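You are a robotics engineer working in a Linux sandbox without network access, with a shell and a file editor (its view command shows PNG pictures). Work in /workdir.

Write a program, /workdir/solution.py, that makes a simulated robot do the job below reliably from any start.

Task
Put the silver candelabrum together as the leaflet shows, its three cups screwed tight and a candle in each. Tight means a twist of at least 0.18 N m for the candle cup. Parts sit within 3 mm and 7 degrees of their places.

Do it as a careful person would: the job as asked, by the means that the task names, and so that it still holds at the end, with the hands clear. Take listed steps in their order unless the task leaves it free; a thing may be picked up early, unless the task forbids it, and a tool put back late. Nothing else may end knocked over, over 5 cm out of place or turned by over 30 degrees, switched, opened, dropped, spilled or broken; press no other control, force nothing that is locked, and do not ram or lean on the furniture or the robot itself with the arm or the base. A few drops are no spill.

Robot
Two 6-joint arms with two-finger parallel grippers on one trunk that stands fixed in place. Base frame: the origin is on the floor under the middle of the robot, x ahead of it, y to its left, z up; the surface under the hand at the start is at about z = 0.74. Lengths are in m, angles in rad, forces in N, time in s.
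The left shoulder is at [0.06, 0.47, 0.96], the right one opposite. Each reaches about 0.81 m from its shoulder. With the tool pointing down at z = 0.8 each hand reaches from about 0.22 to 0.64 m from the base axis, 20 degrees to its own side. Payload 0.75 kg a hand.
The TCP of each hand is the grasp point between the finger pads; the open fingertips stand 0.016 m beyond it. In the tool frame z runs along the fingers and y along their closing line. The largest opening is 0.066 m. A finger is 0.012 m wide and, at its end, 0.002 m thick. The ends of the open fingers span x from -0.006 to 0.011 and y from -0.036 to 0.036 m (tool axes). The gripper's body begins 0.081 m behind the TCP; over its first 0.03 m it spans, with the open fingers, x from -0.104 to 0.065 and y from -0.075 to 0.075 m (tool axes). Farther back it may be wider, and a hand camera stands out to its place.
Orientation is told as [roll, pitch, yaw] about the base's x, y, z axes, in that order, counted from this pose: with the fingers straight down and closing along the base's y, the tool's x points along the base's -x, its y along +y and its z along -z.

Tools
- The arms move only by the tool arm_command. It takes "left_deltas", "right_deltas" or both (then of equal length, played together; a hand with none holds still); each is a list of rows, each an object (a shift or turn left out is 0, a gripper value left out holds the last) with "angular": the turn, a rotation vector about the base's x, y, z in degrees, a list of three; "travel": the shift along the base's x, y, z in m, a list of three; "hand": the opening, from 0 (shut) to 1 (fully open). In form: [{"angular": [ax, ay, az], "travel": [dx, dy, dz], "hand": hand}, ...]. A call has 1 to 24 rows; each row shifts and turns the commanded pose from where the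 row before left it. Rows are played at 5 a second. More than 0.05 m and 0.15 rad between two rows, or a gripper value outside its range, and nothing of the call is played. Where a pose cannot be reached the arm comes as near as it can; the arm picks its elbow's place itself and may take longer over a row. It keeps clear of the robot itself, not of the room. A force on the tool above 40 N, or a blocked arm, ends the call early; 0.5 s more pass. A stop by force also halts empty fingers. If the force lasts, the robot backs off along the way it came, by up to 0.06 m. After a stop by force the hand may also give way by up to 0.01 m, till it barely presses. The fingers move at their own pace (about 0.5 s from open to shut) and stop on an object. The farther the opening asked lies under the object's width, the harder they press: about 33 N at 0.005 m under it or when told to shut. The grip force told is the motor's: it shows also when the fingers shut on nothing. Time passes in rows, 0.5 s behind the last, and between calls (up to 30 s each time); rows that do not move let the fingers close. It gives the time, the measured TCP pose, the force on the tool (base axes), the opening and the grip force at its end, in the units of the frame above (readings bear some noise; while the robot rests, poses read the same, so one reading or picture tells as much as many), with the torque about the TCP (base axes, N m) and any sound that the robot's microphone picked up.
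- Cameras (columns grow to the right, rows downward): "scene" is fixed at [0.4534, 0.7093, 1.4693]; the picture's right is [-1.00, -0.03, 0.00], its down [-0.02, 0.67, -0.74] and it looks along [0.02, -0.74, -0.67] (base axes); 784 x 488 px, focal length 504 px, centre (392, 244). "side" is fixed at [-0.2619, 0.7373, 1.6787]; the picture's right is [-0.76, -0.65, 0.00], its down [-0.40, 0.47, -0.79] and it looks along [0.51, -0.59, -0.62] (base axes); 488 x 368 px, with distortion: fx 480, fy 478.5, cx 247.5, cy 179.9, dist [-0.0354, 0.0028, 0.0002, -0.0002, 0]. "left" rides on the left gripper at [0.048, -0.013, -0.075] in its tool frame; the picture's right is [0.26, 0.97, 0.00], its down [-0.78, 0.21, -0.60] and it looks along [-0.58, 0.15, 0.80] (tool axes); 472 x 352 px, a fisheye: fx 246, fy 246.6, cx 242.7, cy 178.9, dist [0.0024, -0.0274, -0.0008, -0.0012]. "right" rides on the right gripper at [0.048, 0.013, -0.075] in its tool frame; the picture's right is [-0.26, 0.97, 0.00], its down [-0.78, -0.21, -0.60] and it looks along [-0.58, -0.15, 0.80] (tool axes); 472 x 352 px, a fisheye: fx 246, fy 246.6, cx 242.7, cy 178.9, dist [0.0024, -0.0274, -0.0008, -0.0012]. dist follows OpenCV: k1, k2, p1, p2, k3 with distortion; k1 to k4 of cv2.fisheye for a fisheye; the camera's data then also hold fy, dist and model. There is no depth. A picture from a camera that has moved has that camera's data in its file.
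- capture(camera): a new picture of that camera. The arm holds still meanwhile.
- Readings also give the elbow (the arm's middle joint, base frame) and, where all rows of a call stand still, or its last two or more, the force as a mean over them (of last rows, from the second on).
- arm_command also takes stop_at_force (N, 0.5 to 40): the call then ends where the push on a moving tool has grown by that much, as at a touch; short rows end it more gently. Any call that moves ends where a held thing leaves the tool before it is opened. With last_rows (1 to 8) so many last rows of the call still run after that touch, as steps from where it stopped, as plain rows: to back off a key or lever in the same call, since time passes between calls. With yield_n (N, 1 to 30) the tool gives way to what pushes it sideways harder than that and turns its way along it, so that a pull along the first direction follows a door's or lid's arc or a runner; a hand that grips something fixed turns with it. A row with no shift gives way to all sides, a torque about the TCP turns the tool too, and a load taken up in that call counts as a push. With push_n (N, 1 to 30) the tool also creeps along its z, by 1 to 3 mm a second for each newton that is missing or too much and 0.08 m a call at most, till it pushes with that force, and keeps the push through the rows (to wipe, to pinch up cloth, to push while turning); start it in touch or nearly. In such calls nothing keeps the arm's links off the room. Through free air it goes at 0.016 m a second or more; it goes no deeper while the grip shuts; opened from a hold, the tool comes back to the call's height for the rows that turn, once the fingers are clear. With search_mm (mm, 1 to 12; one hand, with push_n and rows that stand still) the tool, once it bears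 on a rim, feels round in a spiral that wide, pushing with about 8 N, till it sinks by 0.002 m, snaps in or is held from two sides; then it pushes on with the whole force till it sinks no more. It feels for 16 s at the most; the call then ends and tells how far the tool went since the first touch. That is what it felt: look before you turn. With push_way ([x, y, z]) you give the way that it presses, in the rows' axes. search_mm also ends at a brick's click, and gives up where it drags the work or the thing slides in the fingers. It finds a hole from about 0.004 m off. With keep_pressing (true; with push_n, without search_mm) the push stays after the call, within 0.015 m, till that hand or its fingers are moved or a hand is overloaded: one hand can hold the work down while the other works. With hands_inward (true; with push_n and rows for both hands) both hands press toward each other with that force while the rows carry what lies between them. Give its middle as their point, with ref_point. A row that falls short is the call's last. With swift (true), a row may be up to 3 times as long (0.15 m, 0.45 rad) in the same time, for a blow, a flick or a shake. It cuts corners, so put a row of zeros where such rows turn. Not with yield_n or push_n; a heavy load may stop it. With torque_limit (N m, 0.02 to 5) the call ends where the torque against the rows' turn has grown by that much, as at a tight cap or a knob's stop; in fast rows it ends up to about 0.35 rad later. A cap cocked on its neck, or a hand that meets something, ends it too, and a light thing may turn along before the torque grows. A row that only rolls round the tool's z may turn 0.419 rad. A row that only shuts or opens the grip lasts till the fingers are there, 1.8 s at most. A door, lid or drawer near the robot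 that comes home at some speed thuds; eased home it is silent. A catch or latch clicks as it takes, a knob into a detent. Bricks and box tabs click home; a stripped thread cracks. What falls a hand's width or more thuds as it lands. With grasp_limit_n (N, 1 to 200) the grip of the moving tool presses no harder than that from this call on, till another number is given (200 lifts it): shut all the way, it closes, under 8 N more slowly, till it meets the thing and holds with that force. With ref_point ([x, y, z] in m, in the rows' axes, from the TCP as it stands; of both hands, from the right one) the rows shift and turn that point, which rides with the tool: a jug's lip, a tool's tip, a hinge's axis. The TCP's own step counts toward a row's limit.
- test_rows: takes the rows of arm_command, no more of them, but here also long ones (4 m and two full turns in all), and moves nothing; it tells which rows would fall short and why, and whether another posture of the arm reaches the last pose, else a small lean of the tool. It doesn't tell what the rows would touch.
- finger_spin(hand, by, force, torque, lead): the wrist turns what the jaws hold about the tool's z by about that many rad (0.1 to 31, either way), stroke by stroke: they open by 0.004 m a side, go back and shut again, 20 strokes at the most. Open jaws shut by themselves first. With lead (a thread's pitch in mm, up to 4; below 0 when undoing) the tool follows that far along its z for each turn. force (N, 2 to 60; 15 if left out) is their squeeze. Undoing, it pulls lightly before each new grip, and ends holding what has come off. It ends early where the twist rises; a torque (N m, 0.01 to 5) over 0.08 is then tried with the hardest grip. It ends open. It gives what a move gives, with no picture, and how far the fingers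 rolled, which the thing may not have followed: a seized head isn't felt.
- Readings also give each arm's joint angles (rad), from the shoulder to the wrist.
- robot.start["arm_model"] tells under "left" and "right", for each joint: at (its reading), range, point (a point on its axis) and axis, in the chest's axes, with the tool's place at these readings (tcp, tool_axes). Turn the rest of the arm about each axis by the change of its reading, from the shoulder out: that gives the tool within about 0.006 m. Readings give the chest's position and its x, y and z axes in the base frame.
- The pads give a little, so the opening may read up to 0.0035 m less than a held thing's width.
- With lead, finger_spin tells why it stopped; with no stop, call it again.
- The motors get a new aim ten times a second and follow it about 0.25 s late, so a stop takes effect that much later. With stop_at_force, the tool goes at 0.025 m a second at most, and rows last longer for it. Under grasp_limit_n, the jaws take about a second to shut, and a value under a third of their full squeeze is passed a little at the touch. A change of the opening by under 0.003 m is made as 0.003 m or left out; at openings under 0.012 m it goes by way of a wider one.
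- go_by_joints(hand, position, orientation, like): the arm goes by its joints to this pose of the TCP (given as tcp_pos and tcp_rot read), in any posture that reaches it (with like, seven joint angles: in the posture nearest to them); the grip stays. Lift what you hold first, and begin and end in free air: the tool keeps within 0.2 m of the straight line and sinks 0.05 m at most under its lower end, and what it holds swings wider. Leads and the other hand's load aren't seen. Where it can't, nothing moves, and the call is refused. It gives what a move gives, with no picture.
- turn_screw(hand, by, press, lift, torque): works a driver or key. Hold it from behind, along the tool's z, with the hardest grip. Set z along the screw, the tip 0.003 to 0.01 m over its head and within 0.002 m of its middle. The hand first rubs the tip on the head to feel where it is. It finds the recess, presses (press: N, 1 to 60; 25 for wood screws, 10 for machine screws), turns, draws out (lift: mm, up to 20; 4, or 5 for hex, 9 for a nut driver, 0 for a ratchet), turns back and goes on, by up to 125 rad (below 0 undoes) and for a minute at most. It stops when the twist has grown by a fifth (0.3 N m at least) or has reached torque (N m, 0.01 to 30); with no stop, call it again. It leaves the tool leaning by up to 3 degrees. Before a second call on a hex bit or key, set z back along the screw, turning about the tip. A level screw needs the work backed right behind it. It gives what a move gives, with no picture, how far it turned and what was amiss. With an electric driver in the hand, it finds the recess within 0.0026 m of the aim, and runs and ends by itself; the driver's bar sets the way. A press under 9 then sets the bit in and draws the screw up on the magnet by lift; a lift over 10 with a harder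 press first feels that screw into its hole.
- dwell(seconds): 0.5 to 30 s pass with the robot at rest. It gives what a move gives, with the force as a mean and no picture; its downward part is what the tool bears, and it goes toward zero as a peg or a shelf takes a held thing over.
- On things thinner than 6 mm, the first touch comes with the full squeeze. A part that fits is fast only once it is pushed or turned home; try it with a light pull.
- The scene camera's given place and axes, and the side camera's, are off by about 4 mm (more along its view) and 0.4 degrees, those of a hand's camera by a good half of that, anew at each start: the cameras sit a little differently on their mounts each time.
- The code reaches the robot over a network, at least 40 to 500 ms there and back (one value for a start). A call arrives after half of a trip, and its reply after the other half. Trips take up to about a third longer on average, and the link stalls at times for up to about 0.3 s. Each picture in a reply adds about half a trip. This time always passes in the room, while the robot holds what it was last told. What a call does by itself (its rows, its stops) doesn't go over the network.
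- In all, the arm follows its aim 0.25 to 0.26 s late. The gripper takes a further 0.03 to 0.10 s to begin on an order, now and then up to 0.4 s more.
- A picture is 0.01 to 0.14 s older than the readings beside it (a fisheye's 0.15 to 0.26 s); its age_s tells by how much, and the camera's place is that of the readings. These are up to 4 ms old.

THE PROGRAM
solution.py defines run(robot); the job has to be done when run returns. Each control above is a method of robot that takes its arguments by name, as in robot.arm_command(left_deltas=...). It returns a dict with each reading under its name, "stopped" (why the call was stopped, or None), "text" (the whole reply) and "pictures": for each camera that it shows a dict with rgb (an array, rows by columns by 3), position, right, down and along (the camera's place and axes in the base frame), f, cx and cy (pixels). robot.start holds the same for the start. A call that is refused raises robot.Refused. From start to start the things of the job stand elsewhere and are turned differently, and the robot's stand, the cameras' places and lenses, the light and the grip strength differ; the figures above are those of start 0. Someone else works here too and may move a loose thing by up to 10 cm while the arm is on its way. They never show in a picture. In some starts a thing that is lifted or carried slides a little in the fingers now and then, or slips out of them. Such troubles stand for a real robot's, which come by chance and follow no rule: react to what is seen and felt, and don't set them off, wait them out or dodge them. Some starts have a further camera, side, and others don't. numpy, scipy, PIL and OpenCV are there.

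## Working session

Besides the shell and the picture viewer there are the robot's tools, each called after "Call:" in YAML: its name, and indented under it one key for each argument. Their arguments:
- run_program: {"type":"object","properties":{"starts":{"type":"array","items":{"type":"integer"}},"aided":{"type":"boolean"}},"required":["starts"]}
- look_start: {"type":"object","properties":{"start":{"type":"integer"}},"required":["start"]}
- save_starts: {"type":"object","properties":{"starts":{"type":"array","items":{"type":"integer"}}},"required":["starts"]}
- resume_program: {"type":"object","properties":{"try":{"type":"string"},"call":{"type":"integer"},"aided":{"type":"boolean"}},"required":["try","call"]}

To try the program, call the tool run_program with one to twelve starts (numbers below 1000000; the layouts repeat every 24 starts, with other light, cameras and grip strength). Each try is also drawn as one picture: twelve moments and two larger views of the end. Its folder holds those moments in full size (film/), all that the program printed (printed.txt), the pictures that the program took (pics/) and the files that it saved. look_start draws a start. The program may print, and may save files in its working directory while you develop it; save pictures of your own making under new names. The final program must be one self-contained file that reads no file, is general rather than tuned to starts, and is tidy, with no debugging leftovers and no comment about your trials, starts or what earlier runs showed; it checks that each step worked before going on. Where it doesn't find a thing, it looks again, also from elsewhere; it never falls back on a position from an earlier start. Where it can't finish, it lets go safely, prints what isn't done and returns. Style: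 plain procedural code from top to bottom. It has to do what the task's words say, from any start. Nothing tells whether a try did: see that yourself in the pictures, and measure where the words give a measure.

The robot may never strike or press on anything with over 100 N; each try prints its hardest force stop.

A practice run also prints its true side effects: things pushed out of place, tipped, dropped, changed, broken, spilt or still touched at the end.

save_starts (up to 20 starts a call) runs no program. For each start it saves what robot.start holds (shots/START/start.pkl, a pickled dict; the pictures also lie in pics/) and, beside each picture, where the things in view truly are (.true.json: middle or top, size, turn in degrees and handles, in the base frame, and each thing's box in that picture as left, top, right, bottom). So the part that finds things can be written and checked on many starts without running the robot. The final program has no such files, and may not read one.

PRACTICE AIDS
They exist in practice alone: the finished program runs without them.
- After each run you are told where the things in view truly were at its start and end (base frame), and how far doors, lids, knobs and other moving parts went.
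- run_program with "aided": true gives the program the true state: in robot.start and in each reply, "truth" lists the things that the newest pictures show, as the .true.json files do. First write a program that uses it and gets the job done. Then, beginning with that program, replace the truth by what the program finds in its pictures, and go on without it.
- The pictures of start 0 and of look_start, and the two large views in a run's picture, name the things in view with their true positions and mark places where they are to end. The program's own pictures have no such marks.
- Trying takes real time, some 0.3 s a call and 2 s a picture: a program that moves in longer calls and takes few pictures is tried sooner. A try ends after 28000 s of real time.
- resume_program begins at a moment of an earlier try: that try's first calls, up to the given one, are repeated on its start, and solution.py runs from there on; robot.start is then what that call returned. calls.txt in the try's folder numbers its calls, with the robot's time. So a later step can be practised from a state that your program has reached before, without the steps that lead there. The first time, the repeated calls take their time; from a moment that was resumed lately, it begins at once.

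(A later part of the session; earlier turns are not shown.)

```bash
cd /workdir; ls runs/038_start138/pics/*.png | xargs -n1 basename | sort -n | sed 's/.png//; s/_left/L/; s/_right/R/' | tr '\n' ' ' | fold -w 220 | head -4; awk '$1>=215 && $1<=400{printf "%s:%s:%s ",$1,$2,substr($4,1,1)}' runs/038_start138/calls.txt | fold -w 220; echo; sed -n '/^def beneath/,/^def find_heading/p' solution.py
```

```text
000L 000R 000_scene 000_side 012L 015L 017L 020L 022L 025L 027L 031L 033L 036L 038L 041L 043L 046L 048L 051L 055R 057R 060R 062R 065R 067R 070R 074R 076R 079R 081R 084R 086R 089R 091R 093R 099R 109R 118R 127R 141L 153L 1
55L 161R 171R 183L 192L 194L 196L 214L 220R 229R 232R 234R 253R 259L 267L 269L 271L 288L 292L 300L 302L 304L 312L 315L 317L 322L 335L 337L 339L 341L 343L 345L 347L 350L 353L 355L 357L 359L 361L 363L 365L 367L 370R 372R 3
75R 377R 379R 381R 383R 386R 388R 390R 392R 395R 397R 399R 401R 403R 408L 415L 417L 419L 453L 455L 457L 459L 461L 463L 466L 469L 471L 473L 475L 477L 479L 481L 483L 485L 488R 490R 493R 495R 497R 499R 501R 504R 506R 508R 5
10R 512R 514R 516R 518R 520R 524L 526L 528L 530L 532L 535L 537L 540L 542L 544L 546L 548L 550L 552L 554L 556L 559R 561R 564R 566R 568R 570R 572R 575R 577R 579R 581R 583R 585R 587R 589R 591R 595L 597L 599L 601L 603L 605L 6
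215:435.5:a 216:437.5:a 217:437.6:c 218:440.0:a 219:445.6:a 220:446.6:a 221:452.0:a 222:453.1:a 223:453.2:c 224:454.2:a 225:455.8:a 226:457.2:a 227:458.3:a 228:460.3:a 229:465.1:a 230:465.2:c 231:469.4:a 232:469.4:c 233:
472.1:a 234:472.1:c 235:473.2:a 236:474.8:a 237:475.8:a 238:476.6:a 239:477.3:a 240:478.1:a 241:478.9:a 242:481.1:a 243:482.5:a 244:484.3:a 245:486.1:a 246:487.8:a 247:488.6:a 248:490.6:a 249:492.6:a 250:492.6:c 251:494.
5:a 252:500.1:a 253:502.7:a 254:502.8:c 255:504.1:a 256:505.5:a 257:506.9:a 258:508.0:a 259:511.0:a 260:515.2:a 261:515.2:c 262:518.3:a 263:518.3:c 264:520.5:a 265:520.6:c 266:522.0:a 267:523.3:a 268:525.0:a 269:525.8:a 
270:527.7:a 271:529.3:a 272:531.5:a 273:531.5:c 274:535.0:a 275:535.0:c 276:537.6:a 277:537.7:c 278:539.0:g 279:539.8:g 280:541.2:a 281:545.8:a 282:545.8:c 283:547.1:a 284:548.6:a 285:550.0:a 286:550.9:a 287:551.9:a 288:
553.5:a 289:555.2:a 290:557.0:a 291:560.1:a 292:565.3:a 293:568.7:a 294:568.8:c 295:572.2:a 296:572.2:c 297:575.6:a 298:575.7:c 299:578.3:a 300:578.4:c 301:580.8:a 302:580.8:c 303:583.4:a 304:583.5:c 305:586.5:a 306:586.
6:c 307:592.0:a 308:593.1:a 309:593.2:c 310:596.0:a 311:596.1:c 312:598.9:a 313:598.9:c 314:602.1:a 315:602.2:c 316:606.8:a 317:606.9:c 318:609.5:a 319:609.5:c 320:612.7:a 321:612.8:c 322:614.8:a 323:614.9:c 324:618.0:a 
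325:618.1:c 326:620.3:a 327:623.9:a 328:623.9:c 329:627.3:a 330:627.4:c 331:631.0:a 332:631.1:c 333:633.9:a 334:633.9:c 335:636.3:a 336:636.4:c 337:639.0:a 338:639.1:c 339:642.1:a 340:642.1:c 341:647.5:a 342:648.7:a 343:
648.8:c 344:651.6:a 345:651.6:c 346:654.4:a 347:654.5:c 348:657.7:a 349:657.8:c 350:662.4:a 351:662.4:c 352:665.0:a 353:665.1:c 354:668.1:a 355:668.2:c 356:670.2:a 357:670.2:c 358:673.5:a 359:673.5:c 360:675.7:a 361:711.
1:a 362:711.9:a 363:711.9:c 364:713.2:a 365:714.8:a 366:716.1:a 367:717.3:a 368:720.3:a 369:724.7:a 370:724.8:c 371:728.2:a 372:728.2:c 373:731.2:a 374:731.3:c 375:732.8:a 376:734.2:a 377:735.8:a 378:736.6:a 379:737.3:a 
380:738.1:a 381:738.9:a 382:739.8:a 383:740.6:a 384:741.4:a 385:742.1:a 386:742.9:a 387:743.7:a 388:744.5:a 389:745.2:a 390:746.0:a 391:746.8:a 392:747.6:a 393:748.6:a 394:749.4:a 395:750.2:a 396:750.9:a 397:751.7:a 398:
753.5:a 399:755.7:a 400:756.5:g 
def beneath(kind, index):
    """The piece that a part is aimed at, and where it should be."""
    base = state["sockets"][index]
    if kind in ORDER[:5]:
        return "rod", base + UP * (ROD_TOP - height("rod"))
    if kind == "pan" and index:
        return "seat", base + UP * (SEAT["pan"] - 0.013)
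    below = ORDER[ORDER.index(kind) - 1]
    return below, base + UP * SEAT[below]


def socket_seen(index, place):
    """Take note of where a socket was seen: the middle one places the foot, an outer one turns the branch."""
    site = state["sockets"][0]
    if index:
        along = (place - site) * (1 if index == 1 else -1)
        set_sockets(site, np.arctan2(along[1], along[0]))
    else:
        set_sockets(place, state["heading"])
        state["foot"]["p"] = state["sockets"][0]


def sight(pick, index, goal):
    """Look at a socket from the sides and from in front, past the held part. Returns where the part begins to slide on."""
    arm, held, kind = pick["arm"], pick["held"], pick["held"]["kind"]
    obstacles, mouth = world_now(), state["sockets"][index] + UP * MOUTH[kind]
    aside = 0.027 * max(0.0, 1 - np.arccos(np.clip(-held["axes"][2, 2], -1, 1)) / 0.52)
    postures = {}
    for step in sorted(range(-5, 6), key=abs):
        p, axes = holding(held, mouth + UP * HOVER, rot_z(0.2 * step) @ goal)
        q, inner = joints_for(arm, p - aside * axes[:, 0], axes, 0.05 * (step == 0)), postures.get(step - np.sign(step))
        if q is not None and (step == 0 or inner is not None and np.abs(q - inner).max() < 0.6
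                              and clearance(arm, [q], pick["width"], obstacles, held) > 0.006):
            postures[step] = q
    if not postures:
        raise RuntimeError("no room to look at the place for the " + kind)
    pair = max(itertools.product(postures, repeat=2),
               key=lambda s: min(s[1] - s[0], 6) - 0.2 * abs(s[0] + s[1]) - 0.5 * sum(strain(postures[k]) for k in s))
    views = []
    for step in [k for k in dict.fromkeys(pair) if k] + [0]:
        travel(arm, postures[step], pick["width"], obstacles, held)
        views.append(take_view(arm))
    check_hold(pick, views[-2:])
    target, expected = beneath(kind, index)
    depth = 0.009 if index and kind == "pan" else 0.003 if kind == "branch" else 0.0
    shifts = shifts_within([0.004, 0.016, depth] if index else [0.007, 0.007, depth], rot_z(state["heading"]))
    views = [blanked(view, [as_held(arm, held, view["q"])]) for view in views]
    (p, _), share = locate(views, target, (expected, np.eye(3)), shifts, loose([0.002, 0.002, 0.002 if depth else 0.0007]))
    if share < 0.22:
        doubt(mouth, "the place for the " + kind + " isn't where it was")
        return mouth
    socket_seen(index, p)
    return mouth + p - expected


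def put_on(pick, index, goal, mouth):
    """Bring the held part onto a socket's mouth and press it lightly. Returns whether it sank in.

    The depths are pairs: how far it must sink when it is aimed so far down. A cup sinks little, so it feels for the rim first.
    """
    arm, held, kind = pick["arm"], pick["held"], pick["held"]["kind"]
    point, (p, axes) = held["p"], holding(held, mouth + UP * 0.028, goal)
    q = joints_for(arm, p, axes, 0.05)
    if q is None or np.abs(q - read_joints(arm)).max() > 0.8:
        raise RuntimeError("the " + kind + " has turned too far in the fingers")
    follow(arm, joint_line(arm, read_joints(arm), q, 0.025))
    come_down(arm, point, mouth + UP * 0.004, axes, 0.0004)
    depths = np.array([(0.0036, 0.008), (0.0085, 0.0125)])
    if kind == "pan" and index:
        depths = np.array([(0.0145, 0.019)]) + mouth[2] - state["sockets"][index][2] - MOUTH[kind]
    elif kind == "cup":
        beside = mouth + 0.0055 * axes[:, 1]
        line_up(arm, point, beside, 0.001)
        ease_to(arm, point, beside - UP * 0.004, 0.002, learn=False)
        depths = np.array([(0.0011, 0.0056)]) + mouth[2] - carried(arm, point)[2]
        ease_to(arm, point, beside + UP * 0.004)
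        line_up(arm, point, mouth)
    return all(sinks(arm, point, mouth, *depth) for depth in depths)


def slide_home(pick, index):
    """Lower a part that is on its socket as far as the hand has room."""
    arm, held, kind = pick["arm"], pick["held"], pick["held"]["kind"]
    obstacles, base = world_now(), state["sockets"][index][2]
    here, (p, axes) = carried(arm, held["p"]), tool(arm)
    low = max(base + MOUTH[kind] - 0.012, base + SEAT[kind])
    for z in np.linspace(low, base + SEAT[kind], int((low - base - SEAT[kind]) / 0.003) + 2):
        q = joints_for(arm, p + UP * (z - here[2]), axes, 0.02)
        if kind not in TRIPLE and (q is None or clearance(arm, [q], pick["open"], obstacles) < 0.002):
            break
        low = z
    while True:
        z = max(low, here[2] - 0.02)
        ease_to(arm, held["p"], spot(here, z), 0.005, learn=False)
        reached = carried(arm, held["p"])[2]
        if z == low or reached > here[2] - 0.002:
            break
        here = spot(here, reached)
    if kind in ("nozzle", "candle") and reached > low + 0.0015:
        ease_to(arm, held["p"], spot(here, low - 0.008), 0.002, learn=False)


def find_heading(views):
```

View /workdir/runs/038_start138/film.png

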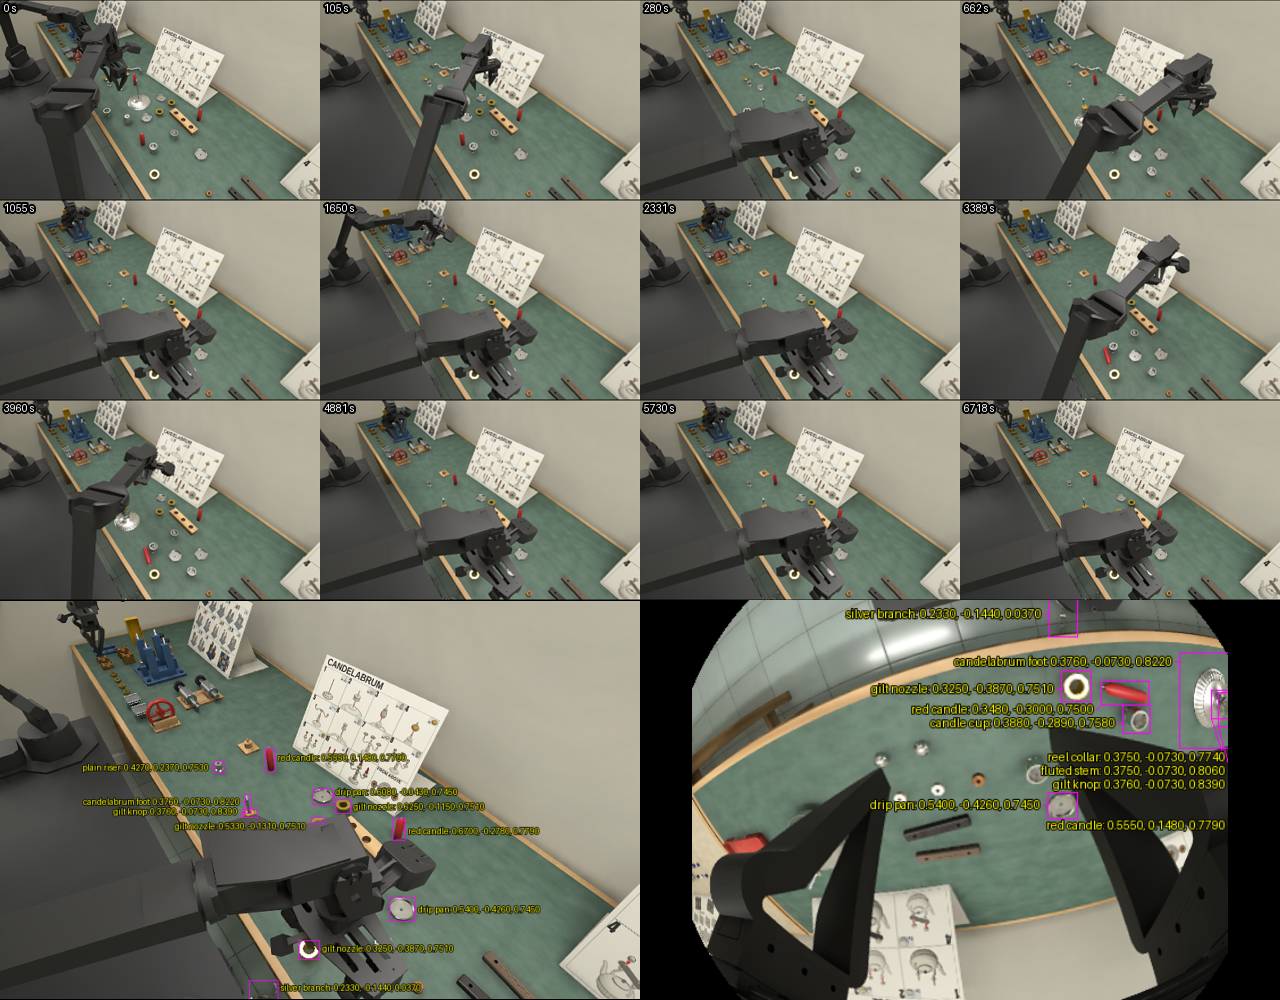

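```bash
cd /workdir; ls runs | tail -20; ls runs/038_start138; cat runs/038_start138/printed.txt | head -60; sed -n 355,410p runs/038_start138/calls.txt | cut -c1-260
```

```text
034_start100
034_start105
034_start110
034_start116
034_start97
034_start98
035_start123
035_start125
035_start127
035_start130
035_start131
035_start132
036_start123
037_start131
038_start133
038_start136
038_start138
038_start139
038_start151
038_start155
calls.txt
film
film.png
pics
printed.txt
solution.py
Mounted: collar on socket 0
Mounted: stem on socket 0
Mounted: knop on socket 0
Starting over: the fingers cover the branch's bore
Starting over: stopped in row 5 (left hand): the held thing left the tool; the commanded pose is now the measured one
Starting over: a branch is missing or out of reach
Starting over: a branch is missing or out of reach
Starting over: a branch is missing or out of reach
Starting over: a branch is missing or out of reach
Starting over: a branch is missing or out of reach
Starting over: a branch is missing or out of reach
Starting over: a branch is missing or out of reach
Starting over: a branch is missing or out of reach
Starting over: a branch is missing or out of reach
Starting over: a branch is missing or out of reach
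Starting over: a branch is missing or out of reach
Starting over: a branch is missing or out of reach
Starting over: a branch is missing or out of reach
Starting over: a branch is missing or out of reach
Not mounted: ['branch', 'riser', 'pan', 'pan', 'pan', 'cup', 'cup', 'cup', 'nozzle', 'nozzle', 'nozzle', 'candle', 'candle', 'candle'] - cups not tight: 3
355 668.2 s capture
356 670.2 s arm_command
357 670.2 s capture
358 673.5 s arm_command
359 673.5 s capture
360 675.7 s arm_command
361 711.1 s arm_command
362 711.9 s arm_command
363 711.9 s capture
364 713.2 s arm_command
365 714.8 s arm_command
366 716.1 s arm_command
367 717.3 s arm_command
368 720.3 s arm_command
369 724.7 s arm_command
370 724.8 s capture
371 728.2 s arm_command
372 728.2 s capture
373 731.2 s arm_command
374 731.3 s capture
375 732.8 s arm_command
376 734.2 s arm_command
377 735.8 s arm_command
378 736.6 s arm_command
379 737.3 s arm_command
380 738.1 s arm_command
381 738.9 s arm_command
382 739.8 s arm_command
383 740.6 s arm_command
384 741.4 s arm_command
385 742.1 s arm_command
386 742.9 s arm_command
387 743.7 s arm_command
388 744.5 s arm_command
389 745.2 s arm_command
390 746.0 s arm_command
391 746.8 s arm_command
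392 747.6 s arm_command
393 748.6 s arm_command
394 749.4 s arm_command
395 750.2 s arm_command
396 750.9 s arm_command
397 751.7 s arm_command
398 753.5 s arm_command
399 755.7 s arm_command
400 756.5 s go_by_joints
401 757.2 s go_by_joints
402 758.4 s arm_command
403 760.4 s arm_command
404 766.0 s arm_command
405 768.7 s arm_command
406 772.1 s arm_command
407 772.2 s capture
408 775.6 s arm_command
409 775.6 s capture
410 779.0 s arm_command
```

```bash
cd /workdir; wc -l dev/src/*; cat dev/src/j_act.py
```

```text
    50 dev/src/a_head.py
    75 dev/src/b_kin.py
   198 dev/src/c_move.py
    65 dev/src/d_see.py
    35 dev/src/dev_log.py
   217 dev/src/e_shape.py
   135 dev/src/f_survey.py
   262 dev/src/g_find.py
   164 dev/src/h_room.py
   411 dev/src/i_plan.py
   559 dev/src/j_act.py
   164 dev/src/k_main.py
  2335 total

# ---------------------------------------------------------------- getting about and looking closely

def travel(arm, goal, width, obstacles, held=None):
    """Take an arm to a posture by a clear way; empty fingers open to a width as it starts."""
    corners = None if goal is None else route(arm, read_joints(arm), goal, width, obstacles, held)
    if corners is None:
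        raise RuntimeError("the " + arm + " arm has no clear way")
    path = [q for a, b in zip(corners, corners[1:]) for q in joint_line(arm, a, b)]
    follow(arm, path, None if held else width, rest=2)


def park(arm):
    if np.abs(read_joints(arm) - parking(arm)).max() > 0.1:
        travel(arm, parking(arm), OPEN, world_now())


def rise_to(arm, z, **options):
    """Lift the tool straight up to a height, or as nearly straight as the arm can."""
    p, axes = tool(arm)
    if z > p[2] + 0.002 and not glide(arm, spot(p, z), axes, 0.012, **options):
        q = read_joints(arm)
        follow(arm, joint_line(arm, q, raised(arm, q, z - p[2]), 0.012), **options)


def look_at(arm, place, obstacles):
    """Two pictures of a place from different sides."""
    options = []
    for azimuth, lean, distance in itertools.product(HEADINGS, (0.1, 0.45), (0.11, 0.14, 0.17)):
        axes = attitude(azimuth, lean)
        q = joints_for(arm, place - axes @ [-0.02, 0, distance], axes)
        if q is not None:
            options.append((strain(q) + 0.3 * np.abs(q - read_joints(arm)).sum() + 20 * distance, azimuth, q))
    views, used = [], []
    for _, azimuth, q in sorted(options, key=lambda option: option[0]):
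        if len(views) < 2 and all(np.cos(azimuth - a) < 0.3 for a in used) and clearance(arm, [q], OPEN, obstacles) > 0.02:
            travel(arm, q, OPEN, obstacles)
            views.append(take_view(arm))
            used.append(azimuth)
    return views


def best_fit(views, kind, poses, freedom):
    """The best of the fits from several starting poses, the first one preferred, and the share of it confirmed."""
    fits = [fit(views, kind, pose, freedom, 0.003, True) for pose in poses]
    merits = [share * min(count / 20, 1) * (0.85 if k else 1) for k, (_, share, count) in enumerate(fits)]
    pose, share, count = fits[int(np.argmax(merits))]
    keep(views, kind, poses[0], pose, share, count)  # dev
    return pose, share * min(count / 20, 1)


def check_grip(pick):
    if abs(opening(pick["arm"]) - pick["width"]) > 0.003:
        raise RuntimeError("the " + pick["held"]["kind"] + " has turned over in the fingers or left them")


def check_hold(pick, views):
    """Correct where the held part sits in the fingers, in case it has slid or swung."""
    check_grip(pick)
    held, local, starts = pick["held"], [], []
    for view in views:
        p, axes = true_pose(view["arm"], view["q"])
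        local.append(dict(view, origin=(view["origin"] - p) @ axes, axes=axes.T @ view["axes"],
                          clear=within_lens(view) if pick["width"] > 0.024 else view["clear"]))
    kind, pinch, shifts = held["kind"], GRIP[held["kind"]][0] * held["axes"][:, 2], shifts_within([0.008, 0, 0.008])
    for swing in np.linspace(-0.6, 0.6, 21):
        p, axes = held["p"] + pinch - rot_y(swing) @ pinch, rot_y(swing) @ held["axes"]
        scores = edge_scores(local, kind, (p, axes), shifts, True) - 8 * np.linalg.norm(shifts, axis=1) - 0.15 * abs(swing)
        starts.append((scores.max(), p + shifts[scores.argmax()], axes))
    poses = [(held["p"], held["axes"])] + [start[1:] for start in sorted(starts, key=lambda start: -start[0])[:4]]
    (p, axes), share = best_fit(local, kind, poses, loose([0.001, 0.0003, 0.001], [0, 0.02, 0], about=pinch))
    note("   hold", mm(p - held["p"]), np.degrees(turn_between(held["axes"], axes)[1]).round(1), round(share, 2))  # dev
    if share > (0.2 if kind == "branch" else 0.27):
        held.update(p=p, axes=axes)


# ---------------------------------------------------------------- taking and setting down

def doubt(place, complaint):
    """Ask for a new survey, unless the last one was made for this very place and has confirmed it."""
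    if not any(np.linalg.norm(place - earlier) < 0.005 for earlier in state["doubted"]):
        state["doubted"].append(place)
        raise RuntimeError(complaint)


def bore_contrast(view, centre):
    """How much a spot differs in colour from a level ring round it."""
    ring = np.stack([np.cos(HEADINGS), np.sin(HEADINGS), 0 * HEADINGS], 1)
    inside, around = (np.median(sample(view["rgb"], project(view, centre + r * ring)), axis=0) for r in (0.001, 0.006))
    return np.linalg.norm(inside - around)


def still_there(arm, part):
    """A part as the hand above it sees it. Only the height of its bore tells an overturned pan from an upright one."""
    views, kind, offset = [take_view(arm)], part["kind"], 0.0
    if kind == "foot":
        kind, offset = "rod", UP * (ROD_TOP - height("rod"))
    model = settled(kind, part["p"], np.eye(3)) if kind == "pan" else part
    if on_its_side(model):
        seen = fit_on_side(views, model, np.radians(np.arange(-30, 31, 5)))
        p, axes, share = seen["p"], seen["axes"], seen["share"]
    else:
        (p, axes), share = locate(views, kind, (model["p"] + offset, model["axes"]), shifts_within([0.01, 0.01, 0]),
                                  *resting_freedom(model))
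    note("   there", mm(p - offset - model["p"]), round(share, 2))  # dev
    if share < 0.52 * plain(part):
        doubt(part["p"], "the " + part["kind"] + " isn't where it was")
        return part
    if kind != "pan":
        return dict(part, p=p - offset, axes=axes)
    if share < 0.45 and bore_contrast(views[0], p + UP * height(kind)) > 2 * bore_contrast(views[0], p + UP * 0.002):
        axes = DOWN
    state["corrected"] = [pan for pan in state["corrected"] if not overlap(pan, part)]
    if axes[2, 2] * part["axes"][2, 2] < 0:
        state["corrected"].append(settled(kind, p, axes))
        raise RuntimeError("the pan is the other way up")
    return dict(part, p=p + UP * (part["p"] - model["p"]))


def seize(part, plan):
    """Close the fingers on a part on the table. Returns the grasp as it really is."""
    arm, kind, width = plan["arm"], part["kind"], plan["grip"][3]
    note("take", kind, mm(part["p"]), arm, plan["grip"][0], round(plan["cost"], 1))  # dev
    state["tried"].append((part["p"], (arm, plan["grip"][0])))
    park(other(arm))
    travel(arm, joints_for(arm, plan["p"] + UP * plan["rise"], plan["axes"], 0.03), plan["open"], world_now())
    seen = ways_up(still_there(arm, part))[plan["way"]]
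    pick = grasp(seen, arm, plan["grip"])
    pinch = pick["held"]["p"] + GRIP[kind][0] * pick["held"]["axes"][:, 2]
    come_down(arm, pinch, pick["p"] + pick["axes"] @ pinch, pick["axes"], 0.0008)
    p, axes = tool(arm)
    pick["held"]["p"] += ((pick["p"] + pick["axes"] @ pinch - p) @ axes - pinch) * [1, 0, 1]
    state["open"] = pick["open"]
    gripped = set_fingers(arm, 0, 14 if kind == "candle" else 200)
    note("   gripped", gripped, state["reply"][arm + "_finger_force"])  # dev
    if not max(width - 0.0075, 0.0012) < gripped < width + 0.003:
        raise RuntimeError("the fingers didn't get the " + kind)
    return dict(pick, width=gripped, source=(seen["p"], seen["axes"]))


def take(part, plan):
    """Lift a part off the table; the branch goes higher, since its arms may swing."""
    pick = seize(part, plan)
    state.update(holding=pick, loose=[other_part for other_part in state["loose"] if other_part is not part])
    rise_to(pick["arm"], tool(pick["arm"])[0][2] + pick["rise"] + 0.06 * (part["kind"] == "branch"), rest=2)
    check_grip(pick)
    return pick


def let_go(pick):
    state["holding"] = None
    set_fingers(pick["arm"], pick["open"], 200)


def set_down(pick, p, axes):
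    """Stand or lay the held part on the table. Returns the part at its new place."""
    arm, held, kind = pick["arm"], pick["held"], pick["held"]["kind"]
    note("set down", kind, mm(p))  # dev
    above = holding(held, p + UP * pick["rise"], axes)
    travel(arm, joints_for(arm, *above, 0.03), pick["width"], world_now(), held)
    check_hold(pick, [take_view(arm)])
    come_down(arm, held["p"], p + UP * 0.003, holding(held, p, axes)[1], 0.002)
    ease_to(arm, held["p"], p - UP * 0.0015, 0.003, learn=False)
    part = settled(kind, carried(arm, held["p"]), axes)
    let_go(pick)
    rise_to(arm, above[0][2], rest=2)
    return part


def slide(part, plan):
    """Slide a part over the mat and look where it has got to."""
    arm, kind = plan["arm"], part["kind"]
    pick = seize(part, plan)
    if not glide(arm, *plan["end"], 0.007, learn=False):
        raise RuntimeError("the " + kind + " can't be slid")
    follow(arm, [read_joints(arm)], learn=False)
    moved = as_held(arm, pick["held"])
    part.update(settled(kind, moved["p"], moved["axes"]))
    let_go(pick)
    rise_to(arm, tool(arm)[0][2] + pick["rise"])
    views = look_at(arm, part["p"] + UP * ROD_TOP / 2 * (kind == "foot"), np.r_[world_now(), posts(part) + [0, 0, 0.06, 0, 0]])
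    (p, axes), share = locate(views, kind, (part["p"], part["axes"]), shifts_within([0.03, 0.03, 0]), *resting_freedom(part))
    note("   slid to", mm(p), mm(p - part["p"]), round(share, 2))  # dev
    if share < 0.52 * PLAIN[kind]:
        raise RuntimeError("the " + kind + " isn't where it was slid to")
    part.update(p=spot(p, part["p"][2]), axes=axes)


def move_part(part, plan):
    checkpoint()  # dev
    if "end" in plan:
        slide(part, plan)
    else:
        pick = take(part, plan)
        state["loose"].append(set_down(pick, *plan["rest"]))


# ---------------------------------------------------------------- mounting

# Where a part is tried round a mouth: along the camera's line of sight first, where the mouth's place is least sure.
TAPS = 0.0016 * np.array([(0, 0), (1, 0), (-1, 0), (0.5, 0.9), (0.5, -0.9), (-0.5, 0.9), (-0.5, -0.9), (2, 0), (-2, 0)])


def beneath(kind, index):
    """The piece that a part is aimed at, and where it should be."""
    base = state["sockets"][index]
    if kind in ORDER[:5]:
        return "rod", base + UP * (ROD_TOP - height("rod"))
    if kind == "pan" and index:
        return "seat", base + UP * (SEAT["pan"] - 0.013)
    below = ORDER[ORDER.index(kind) - 1]
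    return below, base + UP * SEAT[below]


def socket_seen(index, place):
    """Take note of where a socket was seen: the middle one places the foot, an outer one turns the branch."""
    site = state["sockets"][0]
    if index:
        along = (place - site) * (1 if index == 1 else -1)
        set_sockets(site, np.arctan2(along[1], along[0]))
    else:
        set_sockets(place, state["heading"])
        state["foot"]["p"] = state["sockets"][0]


def sight(pick, index, goal):
    """Look at a socket from the sides and from in front, past the held part. Returns where the part begins to slide on."""
    arm, held, kind = pick["arm"], pick["held"], pick["held"]["kind"]
    obstacles, mouth = world_now(), state["sockets"][index] + UP * MOUTH[kind]
    aside = 0.027 * max(0.0, 1 - np.arccos(np.clip(-held["axes"][2, 2], -1, 1)) / 0.52)
    postures = {}
    for step in sorted(range(-5, 6), key=abs):
        p, axes = holding(held, mouth + UP * HOVER, rot_z(0.2 * step) @ goal)
        q, inner = joints_for(arm, p - aside * axes[:, 0], axes, 0.05 * (step == 0)), postures.get(step - np.sign(step))
        if q is not None and (step == 0 or inner is not None and np.abs(q - inner).max() < 0.6
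                              and clearance(arm, [q], pick["width"], obstacles, held) > 0.006):
            postures[step] = q
    if not postures:
        raise RuntimeError("no room to look at the place for the " + kind)
    pair = max(itertools.product(postures, repeat=2),
               key=lambda s: min(s[1] - s[0], 6) - 0.2 * abs(s[0] + s[1]) - 0.5 * sum(strain(postures[k]) for k in s))
    views = []
    for step in [k for k in dict.fromkeys(pair) if k] + [0]:
        travel(arm, postures[step], pick["width"], obstacles, held)
        views.append(take_view(arm))
    check_hold(pick, views[-2:])
    target, expected = beneath(kind, index)
    depth = 0.009 if index and kind == "pan" else 0.003 if kind == "branch" else 0.0
    shifts = shifts_within([0.004, 0.016, depth] if index else [0.007, 0.007, depth], rot_z(state["heading"]))
    views = [blanked(view, [as_held(arm, held, view["q"])]) for view in views]
    (p, _), share = locate(views, target, (expected, np.eye(3)), shifts, loose([0.002, 0.002, 0.002 if depth else 0.0007]))
    note("   sight", pair, target, mm(p - expected), round(share, 2))  # dev
    if share < 0.22:
        doubt(mouth, "the place for the " + kind + " isn't where it was")
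        return mouth
    socket_seen(index, p)
    return mouth + p - expected


def put_on(pick, index, goal, mouth):
    """Bring the held part onto a socket's mouth and press it lightly. Returns whether it sank in.

    The depths are pairs: how far it must sink when it is aimed so far down. A cup sinks little, so it feels for the rim first.
    """
    arm, held, kind = pick["arm"], pick["held"], pick["held"]["kind"]
    point, (p, axes) = held["p"], holding(held, mouth + UP * 0.028, goal)
    q = joints_for(arm, p, axes, 0.05)
    if q is None or np.abs(q - read_joints(arm)).max() > 0.8:
        raise RuntimeError("the " + kind + " has turned too far in the fingers")
    follow(arm, joint_line(arm, read_joints(arm), q, 0.025))
    come_down(arm, point, mouth + UP * 0.004, axes, 0.0004)
    depths = np.array([(0.0036, 0.008), (0.0085, 0.0125)])
    if kind == "pan" and index:
        depths = np.array([(0.0145, 0.019)]) + mouth[2] - state["sockets"][index][2] - MOUTH[kind]
    elif kind == "cup":
        beside = mouth + 0.0055 * axes[:, 1]
        line_up(arm, point, beside, 0.001)
        ease_to(arm, point, beside - UP * 0.004, 0.002, learn=False)
        depths = np.array([(0.0011, 0.0056)]) + mouth[2] - carried(arm, point)[2]
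        note("   rim", mm(carried(arm, point) - beside))  # dev
        ease_to(arm, point, beside + UP * 0.004)
        line_up(arm, point, mouth)
    return all(sinks(arm, point, mouth, *depth) for depth in depths)


def slide_home(pick, index):
    """Lower a part that is on its socket as far as the hand has room."""
    arm, held, kind = pick["arm"], pick["held"], pick["held"]["kind"]
    obstacles, base = world_now(), state["sockets"][index][2]
    here, (p, axes) = carried(arm, held["p"]), tool(arm)
    low = max(base + MOUTH[kind] - 0.012, base + SEAT[kind])
    for z in np.linspace(low, base + SEAT[kind], int((low - base - SEAT[kind]) / 0.003) + 2):
        q = joints_for(arm, p + UP * (z - here[2]), axes, 0.02)
        if kind not in TRIPLE and (q is None or clearance(arm, [q], pick["open"], obstacles) < 0.002):
            break
        low = z
    while True:
        z = max(low, here[2] - 0.02)
        ease_to(arm, held["p"], spot(here, z), 0.005, learn=False)
        reached = carried(arm, held["p"])[2]
        note("   slid", mm(reached - base - SEAT[kind]), mm(z - base - SEAT[kind]), mm(carried(arm, held["p"]) - here)[:2])  # dev
        if z == low or reached > here[2] - 0.002:
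            break
        here = spot(here, reached)
    if kind in ("nozzle", "candle") and reached > low + 0.0015:
        ease_to(arm, held["p"], spot(here, low - 0.008), 0.002, learn=False)
        note("   pressed", mm(carried(arm, held["p"])[2] - low))  # dev


def find_heading(views):
    """The mounted branch's heading, the one nearest to the last of the two that look alike, and how well it shows."""
    site, guess = state["sockets"][0], state["heading"]
    ends = [index for index in (1, 2) if ("pan", index) in state["done"]]
    if not ends:
        swings = sorted(np.radians(np.arange(-90, 90, 4)), key=abs)
        poses = [(site + UP * SEAT["branch"], rot_z(guess + swing)) for swing in swings]
        (_, axes), share = best_fit(views, "branch", poses, loose([0.0007] * 3, [0.005, 0.02, 0.04], rot_z(guess)))
        return np.arctan2(axes[1, 0], axes[0, 0]), share
    headings, scores = guess + np.radians(np.arange(-90, 90)), 0.0
    play = shifts_within([0.004, 0, 0 if 0 in state["tight"] else 0.008], step=0.002)
    for index in ends:
        shifts = np.concatenate([socket_places(site, h)[index] - state["sockets"][index] + play @ rot_z(h).T for h in headings])
        scores += edge_scores(views, "pan", (seated("pan", index)["p"], np.eye(3)), shifts).reshape(len(headings), -1).max(1)
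    note("   pans", np.round(np.sort(scores / len(ends))[[-1, -10, 90]], 2))  # dev
    return headings[scores.argmax()], (scores.max() - np.median(scores)) / len(ends)


def look_at_branch(arm):
    """Find out where the branch points. Returns how well it shows."""
    site = state["sockets"][0]
    top = max([site[2] + ROD_TOP] + [posts(seated(*place))[:, 4].max() for place in state["done"]])
    rise_to(arm, top + 0.06)
    heading, share = find_heading(look_at(arm, site + UP * SEAT["branch"], np.r_[world_now(), [[*site[:2], 0.13, TABLE, top]]]))
    note("   heading", np.degrees([state["heading"], heading]).round(1), round(share, 2))  # dev
    set_sockets(site, heading)
    return share


def on_seat(views, kind, index):
    """Whether the views show a part on its seat. A screwed cup may have taken its socket along."""
    if kind == "branch":
        return find_heading(views)[1] > 0.22
    place = seated(kind, index)["p"]
    reach = [0.012, 0.012, 0] if kind == "cup" else [0.007, 0.007, 0.008] if kind == "pan" and index else [0.004, 0.004, 0]
    (p, _), share = locate(views, kind, (place, np.eye(3)), shifts_within(reach), loose([0.001, 0.001, 0.002]))
    note("   seated", mm(p - place), round(share, 2))  # dev
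    seen = share > 0.52 * PLAIN[kind]
    if seen and kind == "cup":
        socket_seen(index, p)
    return seen


def withdraw(pick, index):
    """Let a mounted part go and lift the hand. Returns whether the part is seen on its seat."""
    arm, kind = pick["arm"], pick["held"]["kind"]
    part = seated(kind, index)
    over_part = tool(arm)[0][2] - carried(arm, pick["held"]["p"])[2]
    let_go(pick)
    if kind == "branch":
        p, axes = tool(arm)
        if pick["grip"][0][0] == "faces" and not glide(arm, p - 0.04 * unit(spot(axes[:, 2], 0)), axes, 0.006):
            command(arm, [{"travel": (-0.008 * unit(spot(axes[:, 2], 0))).tolist()}] * 5)
        return look_at_branch(arm) > 0.22
    rise_to(arm, part["p"][2] + over_part + 0.04, rest=2)
    seen = on_seat([take_view(arm)], kind, index)
    rise_to(arm, max(part["p"][2] + height(kind), state["sockets"][index][2] + ROD_TOP) + 0.04)
    return seen or on_seat(look_at(arm, middle(part), np.r_[world_now(), posts(part)]), kind, index)


def count_as_mounted():
    print("Mounted: %s on socket %d" % state["unsure"])
    state["done"].append(state["unsure"])
    state["unsure"] = None


def mount(part, index, plan):
    checkpoint()  # dev
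    kind, goal = part["kind"], plan["goal"]
    pick = take(part, plan)
    for tap in TAPS:
        mouth = sight(pick, index, goal)
        x, y, _ = mouth - true_camera(pick["arm"], read_joints(pick["arm"]))[0]
        if tap.any(): note("   tap", mm(tap))  # dev
        if pick["grip"][0][0] == "faces" and pick["held"]["p"][2] < 0.0175:
            raise RuntimeError("the fingers cover the branch's bore")
        if put_on(pick, index, goal, mouth + rot_z(np.arctan2(y, x))[:, :2] @ tap):
            break
        rise_to(pick["arm"], tool(pick["arm"])[0][2] + HOVER + 0.008)
    else:
        raise RuntimeError("the " + kind + " won't go on")
    if kind == "branch":
        set_sockets(state["sockets"][0], np.arctan2(goal[1, 0], goal[0, 0]))
    state["unsure"] = kind, index
    if kind == "cup":
        screw_on(pick, index)
    else:
        slide_home(pick, index)
    if not withdraw(pick, index):
        raise RuntimeError("the " + kind + " isn't to be seen on its seat")
    count_as_mounted()
    if (kind, index) == ("cup", 0):
        look_at_branch(pick["arm"])


# ---------------------------------------------------------------- screwing

WRIST_RANGE = 2.8
# The twist read at the wrist, friction included, at which a cup is tight with a margin.
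TIGHT = 0.3
CUP_PAD = np.array([GRIP["cup"][1], 0, GRIP["cup"][2]])
CUP_OPEN = 0.043
CUP_PROUD = 0.0065
# Below this opening a cup is rolling out from between the pads.
CUP_HELD = 0.0305


def snug(arm):
    """Turn a gripped cup in small steps until it is tight, slips or gets no tighter. Returns the highest twist felt.

    The twist fades once the wrist stands still and its readings are noisy, so it is the mean of two fresh ones.
    """
    readings, felt = [0.0], [0.0]
    while read_joints(arm)[5] < WRIST_RANGE and felt[-1] < TIGHT and opening(arm) > CUP_HELD:
        roll(arm, 0.07)
        readings.append(state["reply"][arm + "_ft_torque"][2])
        felt.append(np.mean(readings[-2:]))
        note("     snug", round(read_joints(arm)[5], 3), readings[-1], opening(arm), mm(tool(arm)[0]))  # dev
        if felt[-1] < max(felt) - 0.12 or len(readings) > 9 and np.mean(readings[-4:]) < np.mean(readings[-8:-4]) + 0.005:
            break
    return max(felt)


def grip_cup(arm):
    if not 0.029 < set_fingers(arm, 0, 200) < 0.037:
        raise RuntimeError("the cup isn't on its thread")


def bear_down(arm, index):
    """Press the foot onto the mat through the middle cup, so that it doesn't turn along."""
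    if not index:
        command(arm, [{"travel": [0, 0, -0.005]}] * 2)


def release_cup(arm, level):
    """Loosen the fingers, bring them back up to a level should they have slid down into the pan, and open them wide."""
    if opening(arm) < 0.027:
        raise RuntimeError("the cup has slipped from the fingers")
    state["holding"] = None
    follow(arm, [read_joints(arm)], learn=False)
    set_fingers(arm, CUP_OPEN)
    take_over(arm)
    if carried(arm, CUP_PAD)[2] < level - 0.002:
        ease_to(arm, CUP_PAD, spot(carried(arm, CUP_PAD), level))
    set_fingers(arm, OPEN)


def cup_between_fingers(arm, index, centre, proud):
    """Where the hand's camera sees the cup that its open fingers stand round."""
    pose = spot(centre, seated("cup", index)["p"][2] + proud), np.eye(3)
    (p, _), share = locate([take_view(arm)], "cup", pose, shifts_within([0.008, 0.008, 0]), loose([0.002, 0.002, 0.0005]))
    note("   between", mm(p - pose[0]), round(share, 2))  # dev
    return p if share > 0.25 else centre


def tighten(arm, index, centre, proud, briskly):
    """Turn a cup that stands so far proud of its seat, stroke by stroke, until it is tight. Ends with open fingers.

    The last turns are slow, since a stop takes effect late.
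    """
    seat, peak, stalls = seated("cup", index)["p"][2], 0.0, 0
    for _ in range(18):
        roll(arm, -WRIST_RANGE - read_joints(arm)[5])
        if proud < 0.0025:
            centre = cup_between_fingers(arm, index, centre, 0.0)
        target = spot(centre, seat + proud + GRIP["cup"][0])
        if abs(carried(arm, CUP_PAD)[2] - target[2]) > 0.0015:
            ease_to(arm, CUP_PAD, target)
        line_up(arm, CUP_PAD, target, 0.0007)
        grip_cup(arm)
        before = carried(arm, CUP_PAD)
        bear_down(arm, index)
        free = briskly and roll(arm, 2 * WRIST_RANGE, 0.12 if proud < 0.0025 else 0.41, torque_limit=0.09)
        note("   stroke", free, round(read_joints(arm)[5], 2), state["reply"][arm + "_ft_torque"][2], opening(arm), mm(before - target), mm(carried(arm, CUP_PAD) - target))  # dev
        if free:
            centre = (2 * centre + before + carried(arm, CUP_PAD)) / 4
            proud = max(proud - 0.0009, 0.0)
        else:
            bear_down(arm, index)
            peak = max(peak, snug(arm))
            stalls += peak > 0.15
            briskly = not stalls
        release_cup(arm, target[2])
        if peak >= TIGHT or stalls == 4:
            break
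    if peak < TIGHT - 0.04:
        raise RuntimeError("the cup doesn't get tight")
    print("Tight: cup on socket %d, twist read %.2f N m" % (index, peak))
    state["tight"].add(index)


def screw_on(pick, index):
    """Start a held cup on its thread, turning it about its own axis, and tighten it."""
    arm, point = pick["arm"], pick["held"]["p"]
    centre = carried(arm, point)
    q = plumb(arm, point, centre - UP * 0.003)
    follow(arm, [trimmed(arm, np.r_[q[:5], angle], point, centre) for angle in np.arange(q[5], WRIST_RANGE, 0.14)], learn=False)
    note("   started", mm(carried(arm, point) - centre), state["reply"][arm + "_ft_torque"][2], opening(arm))  # dev
    release_cup(arm, seated("cup", index)["p"][2] + CUP_PROUD + GRIP["cup"][0])
    tighten(arm, index, centre, CUP_PROUD, True)
    pick.update(open=OPEN, held=dict(pick["held"], p=CUP_PAD + UP * GRIP["cup"][0]))


def reach_for_cup(index):
    """Bring the nearer hand's open fingers down round a mounted cup. Returns the arm, the cup's place and how proud it stands."""
    checkpoint()  # dev
    cup, obstacles = seated("cup", index), world_now()
    arm = min(ARMS, key=lambda a: gap(SHOULDER[a], cup["p"]))
    axes = attitude(bearing(arm, cup["p"]), 0.0, -WRIST_RANGE + 0.1)
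    target = cup["p"] + UP * GRIP["cup"][0]
    note("reach for cup", index, arm)  # dev
    park(other(arm))
    views = look_at(arm, target, obstacles)
    travel(arm, joints_for(arm, target + UP * 0.05 - axes @ CUP_PAD, axes, 0.05), OPEN, obstacles)
    (p, _), share = locate(views + [take_view(arm)], "cup", (cup["p"] + UP * 0.003, np.eye(3)),
                           shifts_within([0.008, 0.008, 0.003]), loose([0.002] * 3))
    note("   cup", mm(p - cup["p"]), round(share, 2))  # dev
    if share < 0.22:
        doubt(cup["p"], "the cup isn't where it was")
    proud = float(np.clip(p[2] - cup["p"][2], 0, 0.007))
    come_down(arm, CUP_PAD, spot(p, target[2] + proud), axes, 0.001)
    return arm, p, proud


def retighten(index):
    arm, centre, proud = reach_for_cup(index)
    tighten(arm, index, centre, proud, False)
    look_at_branch(arm)


def square_up():
    """If the branch has swung its bare ends out of reach, turn the candelabrum on by its tight middle cup."""
    for _ in range(3):
        site, heading = state["sockets"][0], state["heading"]
        best = min(HEADINGS, key=lambda h: heading_cost(site, h))
        if 0 not in state["tight"] or len(state["tight"]) == 3 or heading_cost(site, heading) < heading_cost(site, best) + 3:
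            return
        arm, _, _ = reach_for_cup(0)
        grip_cup(arm)
        place, before = carried(arm, CUP_PAD), read_joints(arm)[5]
        ease_to(arm, CUP_PAD, place + UP * 0.008, learn=False)
        roll(arm, (heading - best) % np.pi, 0.14, torque_limit=0.25)
        note("   turned", np.degrees([heading, best, read_joints(arm)[5] - before]).round(), state["reply"][arm + "_ft_torque"][2])  # dev
        set_sockets(site, heading - read_joints(arm)[5] + before)
        ease_to(arm, CUP_PAD, spot(carried(arm, CUP_PAD), place[2]), learn=False)
        release_cup(arm, place[2])
        rise_to(arm, tool(arm)[0][2] + 0.05)
        if not on_seat(look_at(arm, middle(seated("cup", 0)), world_now()), "cup", 0):
            raise RuntimeError("the candelabrum has moved")
        look_at_branch(arm)
```

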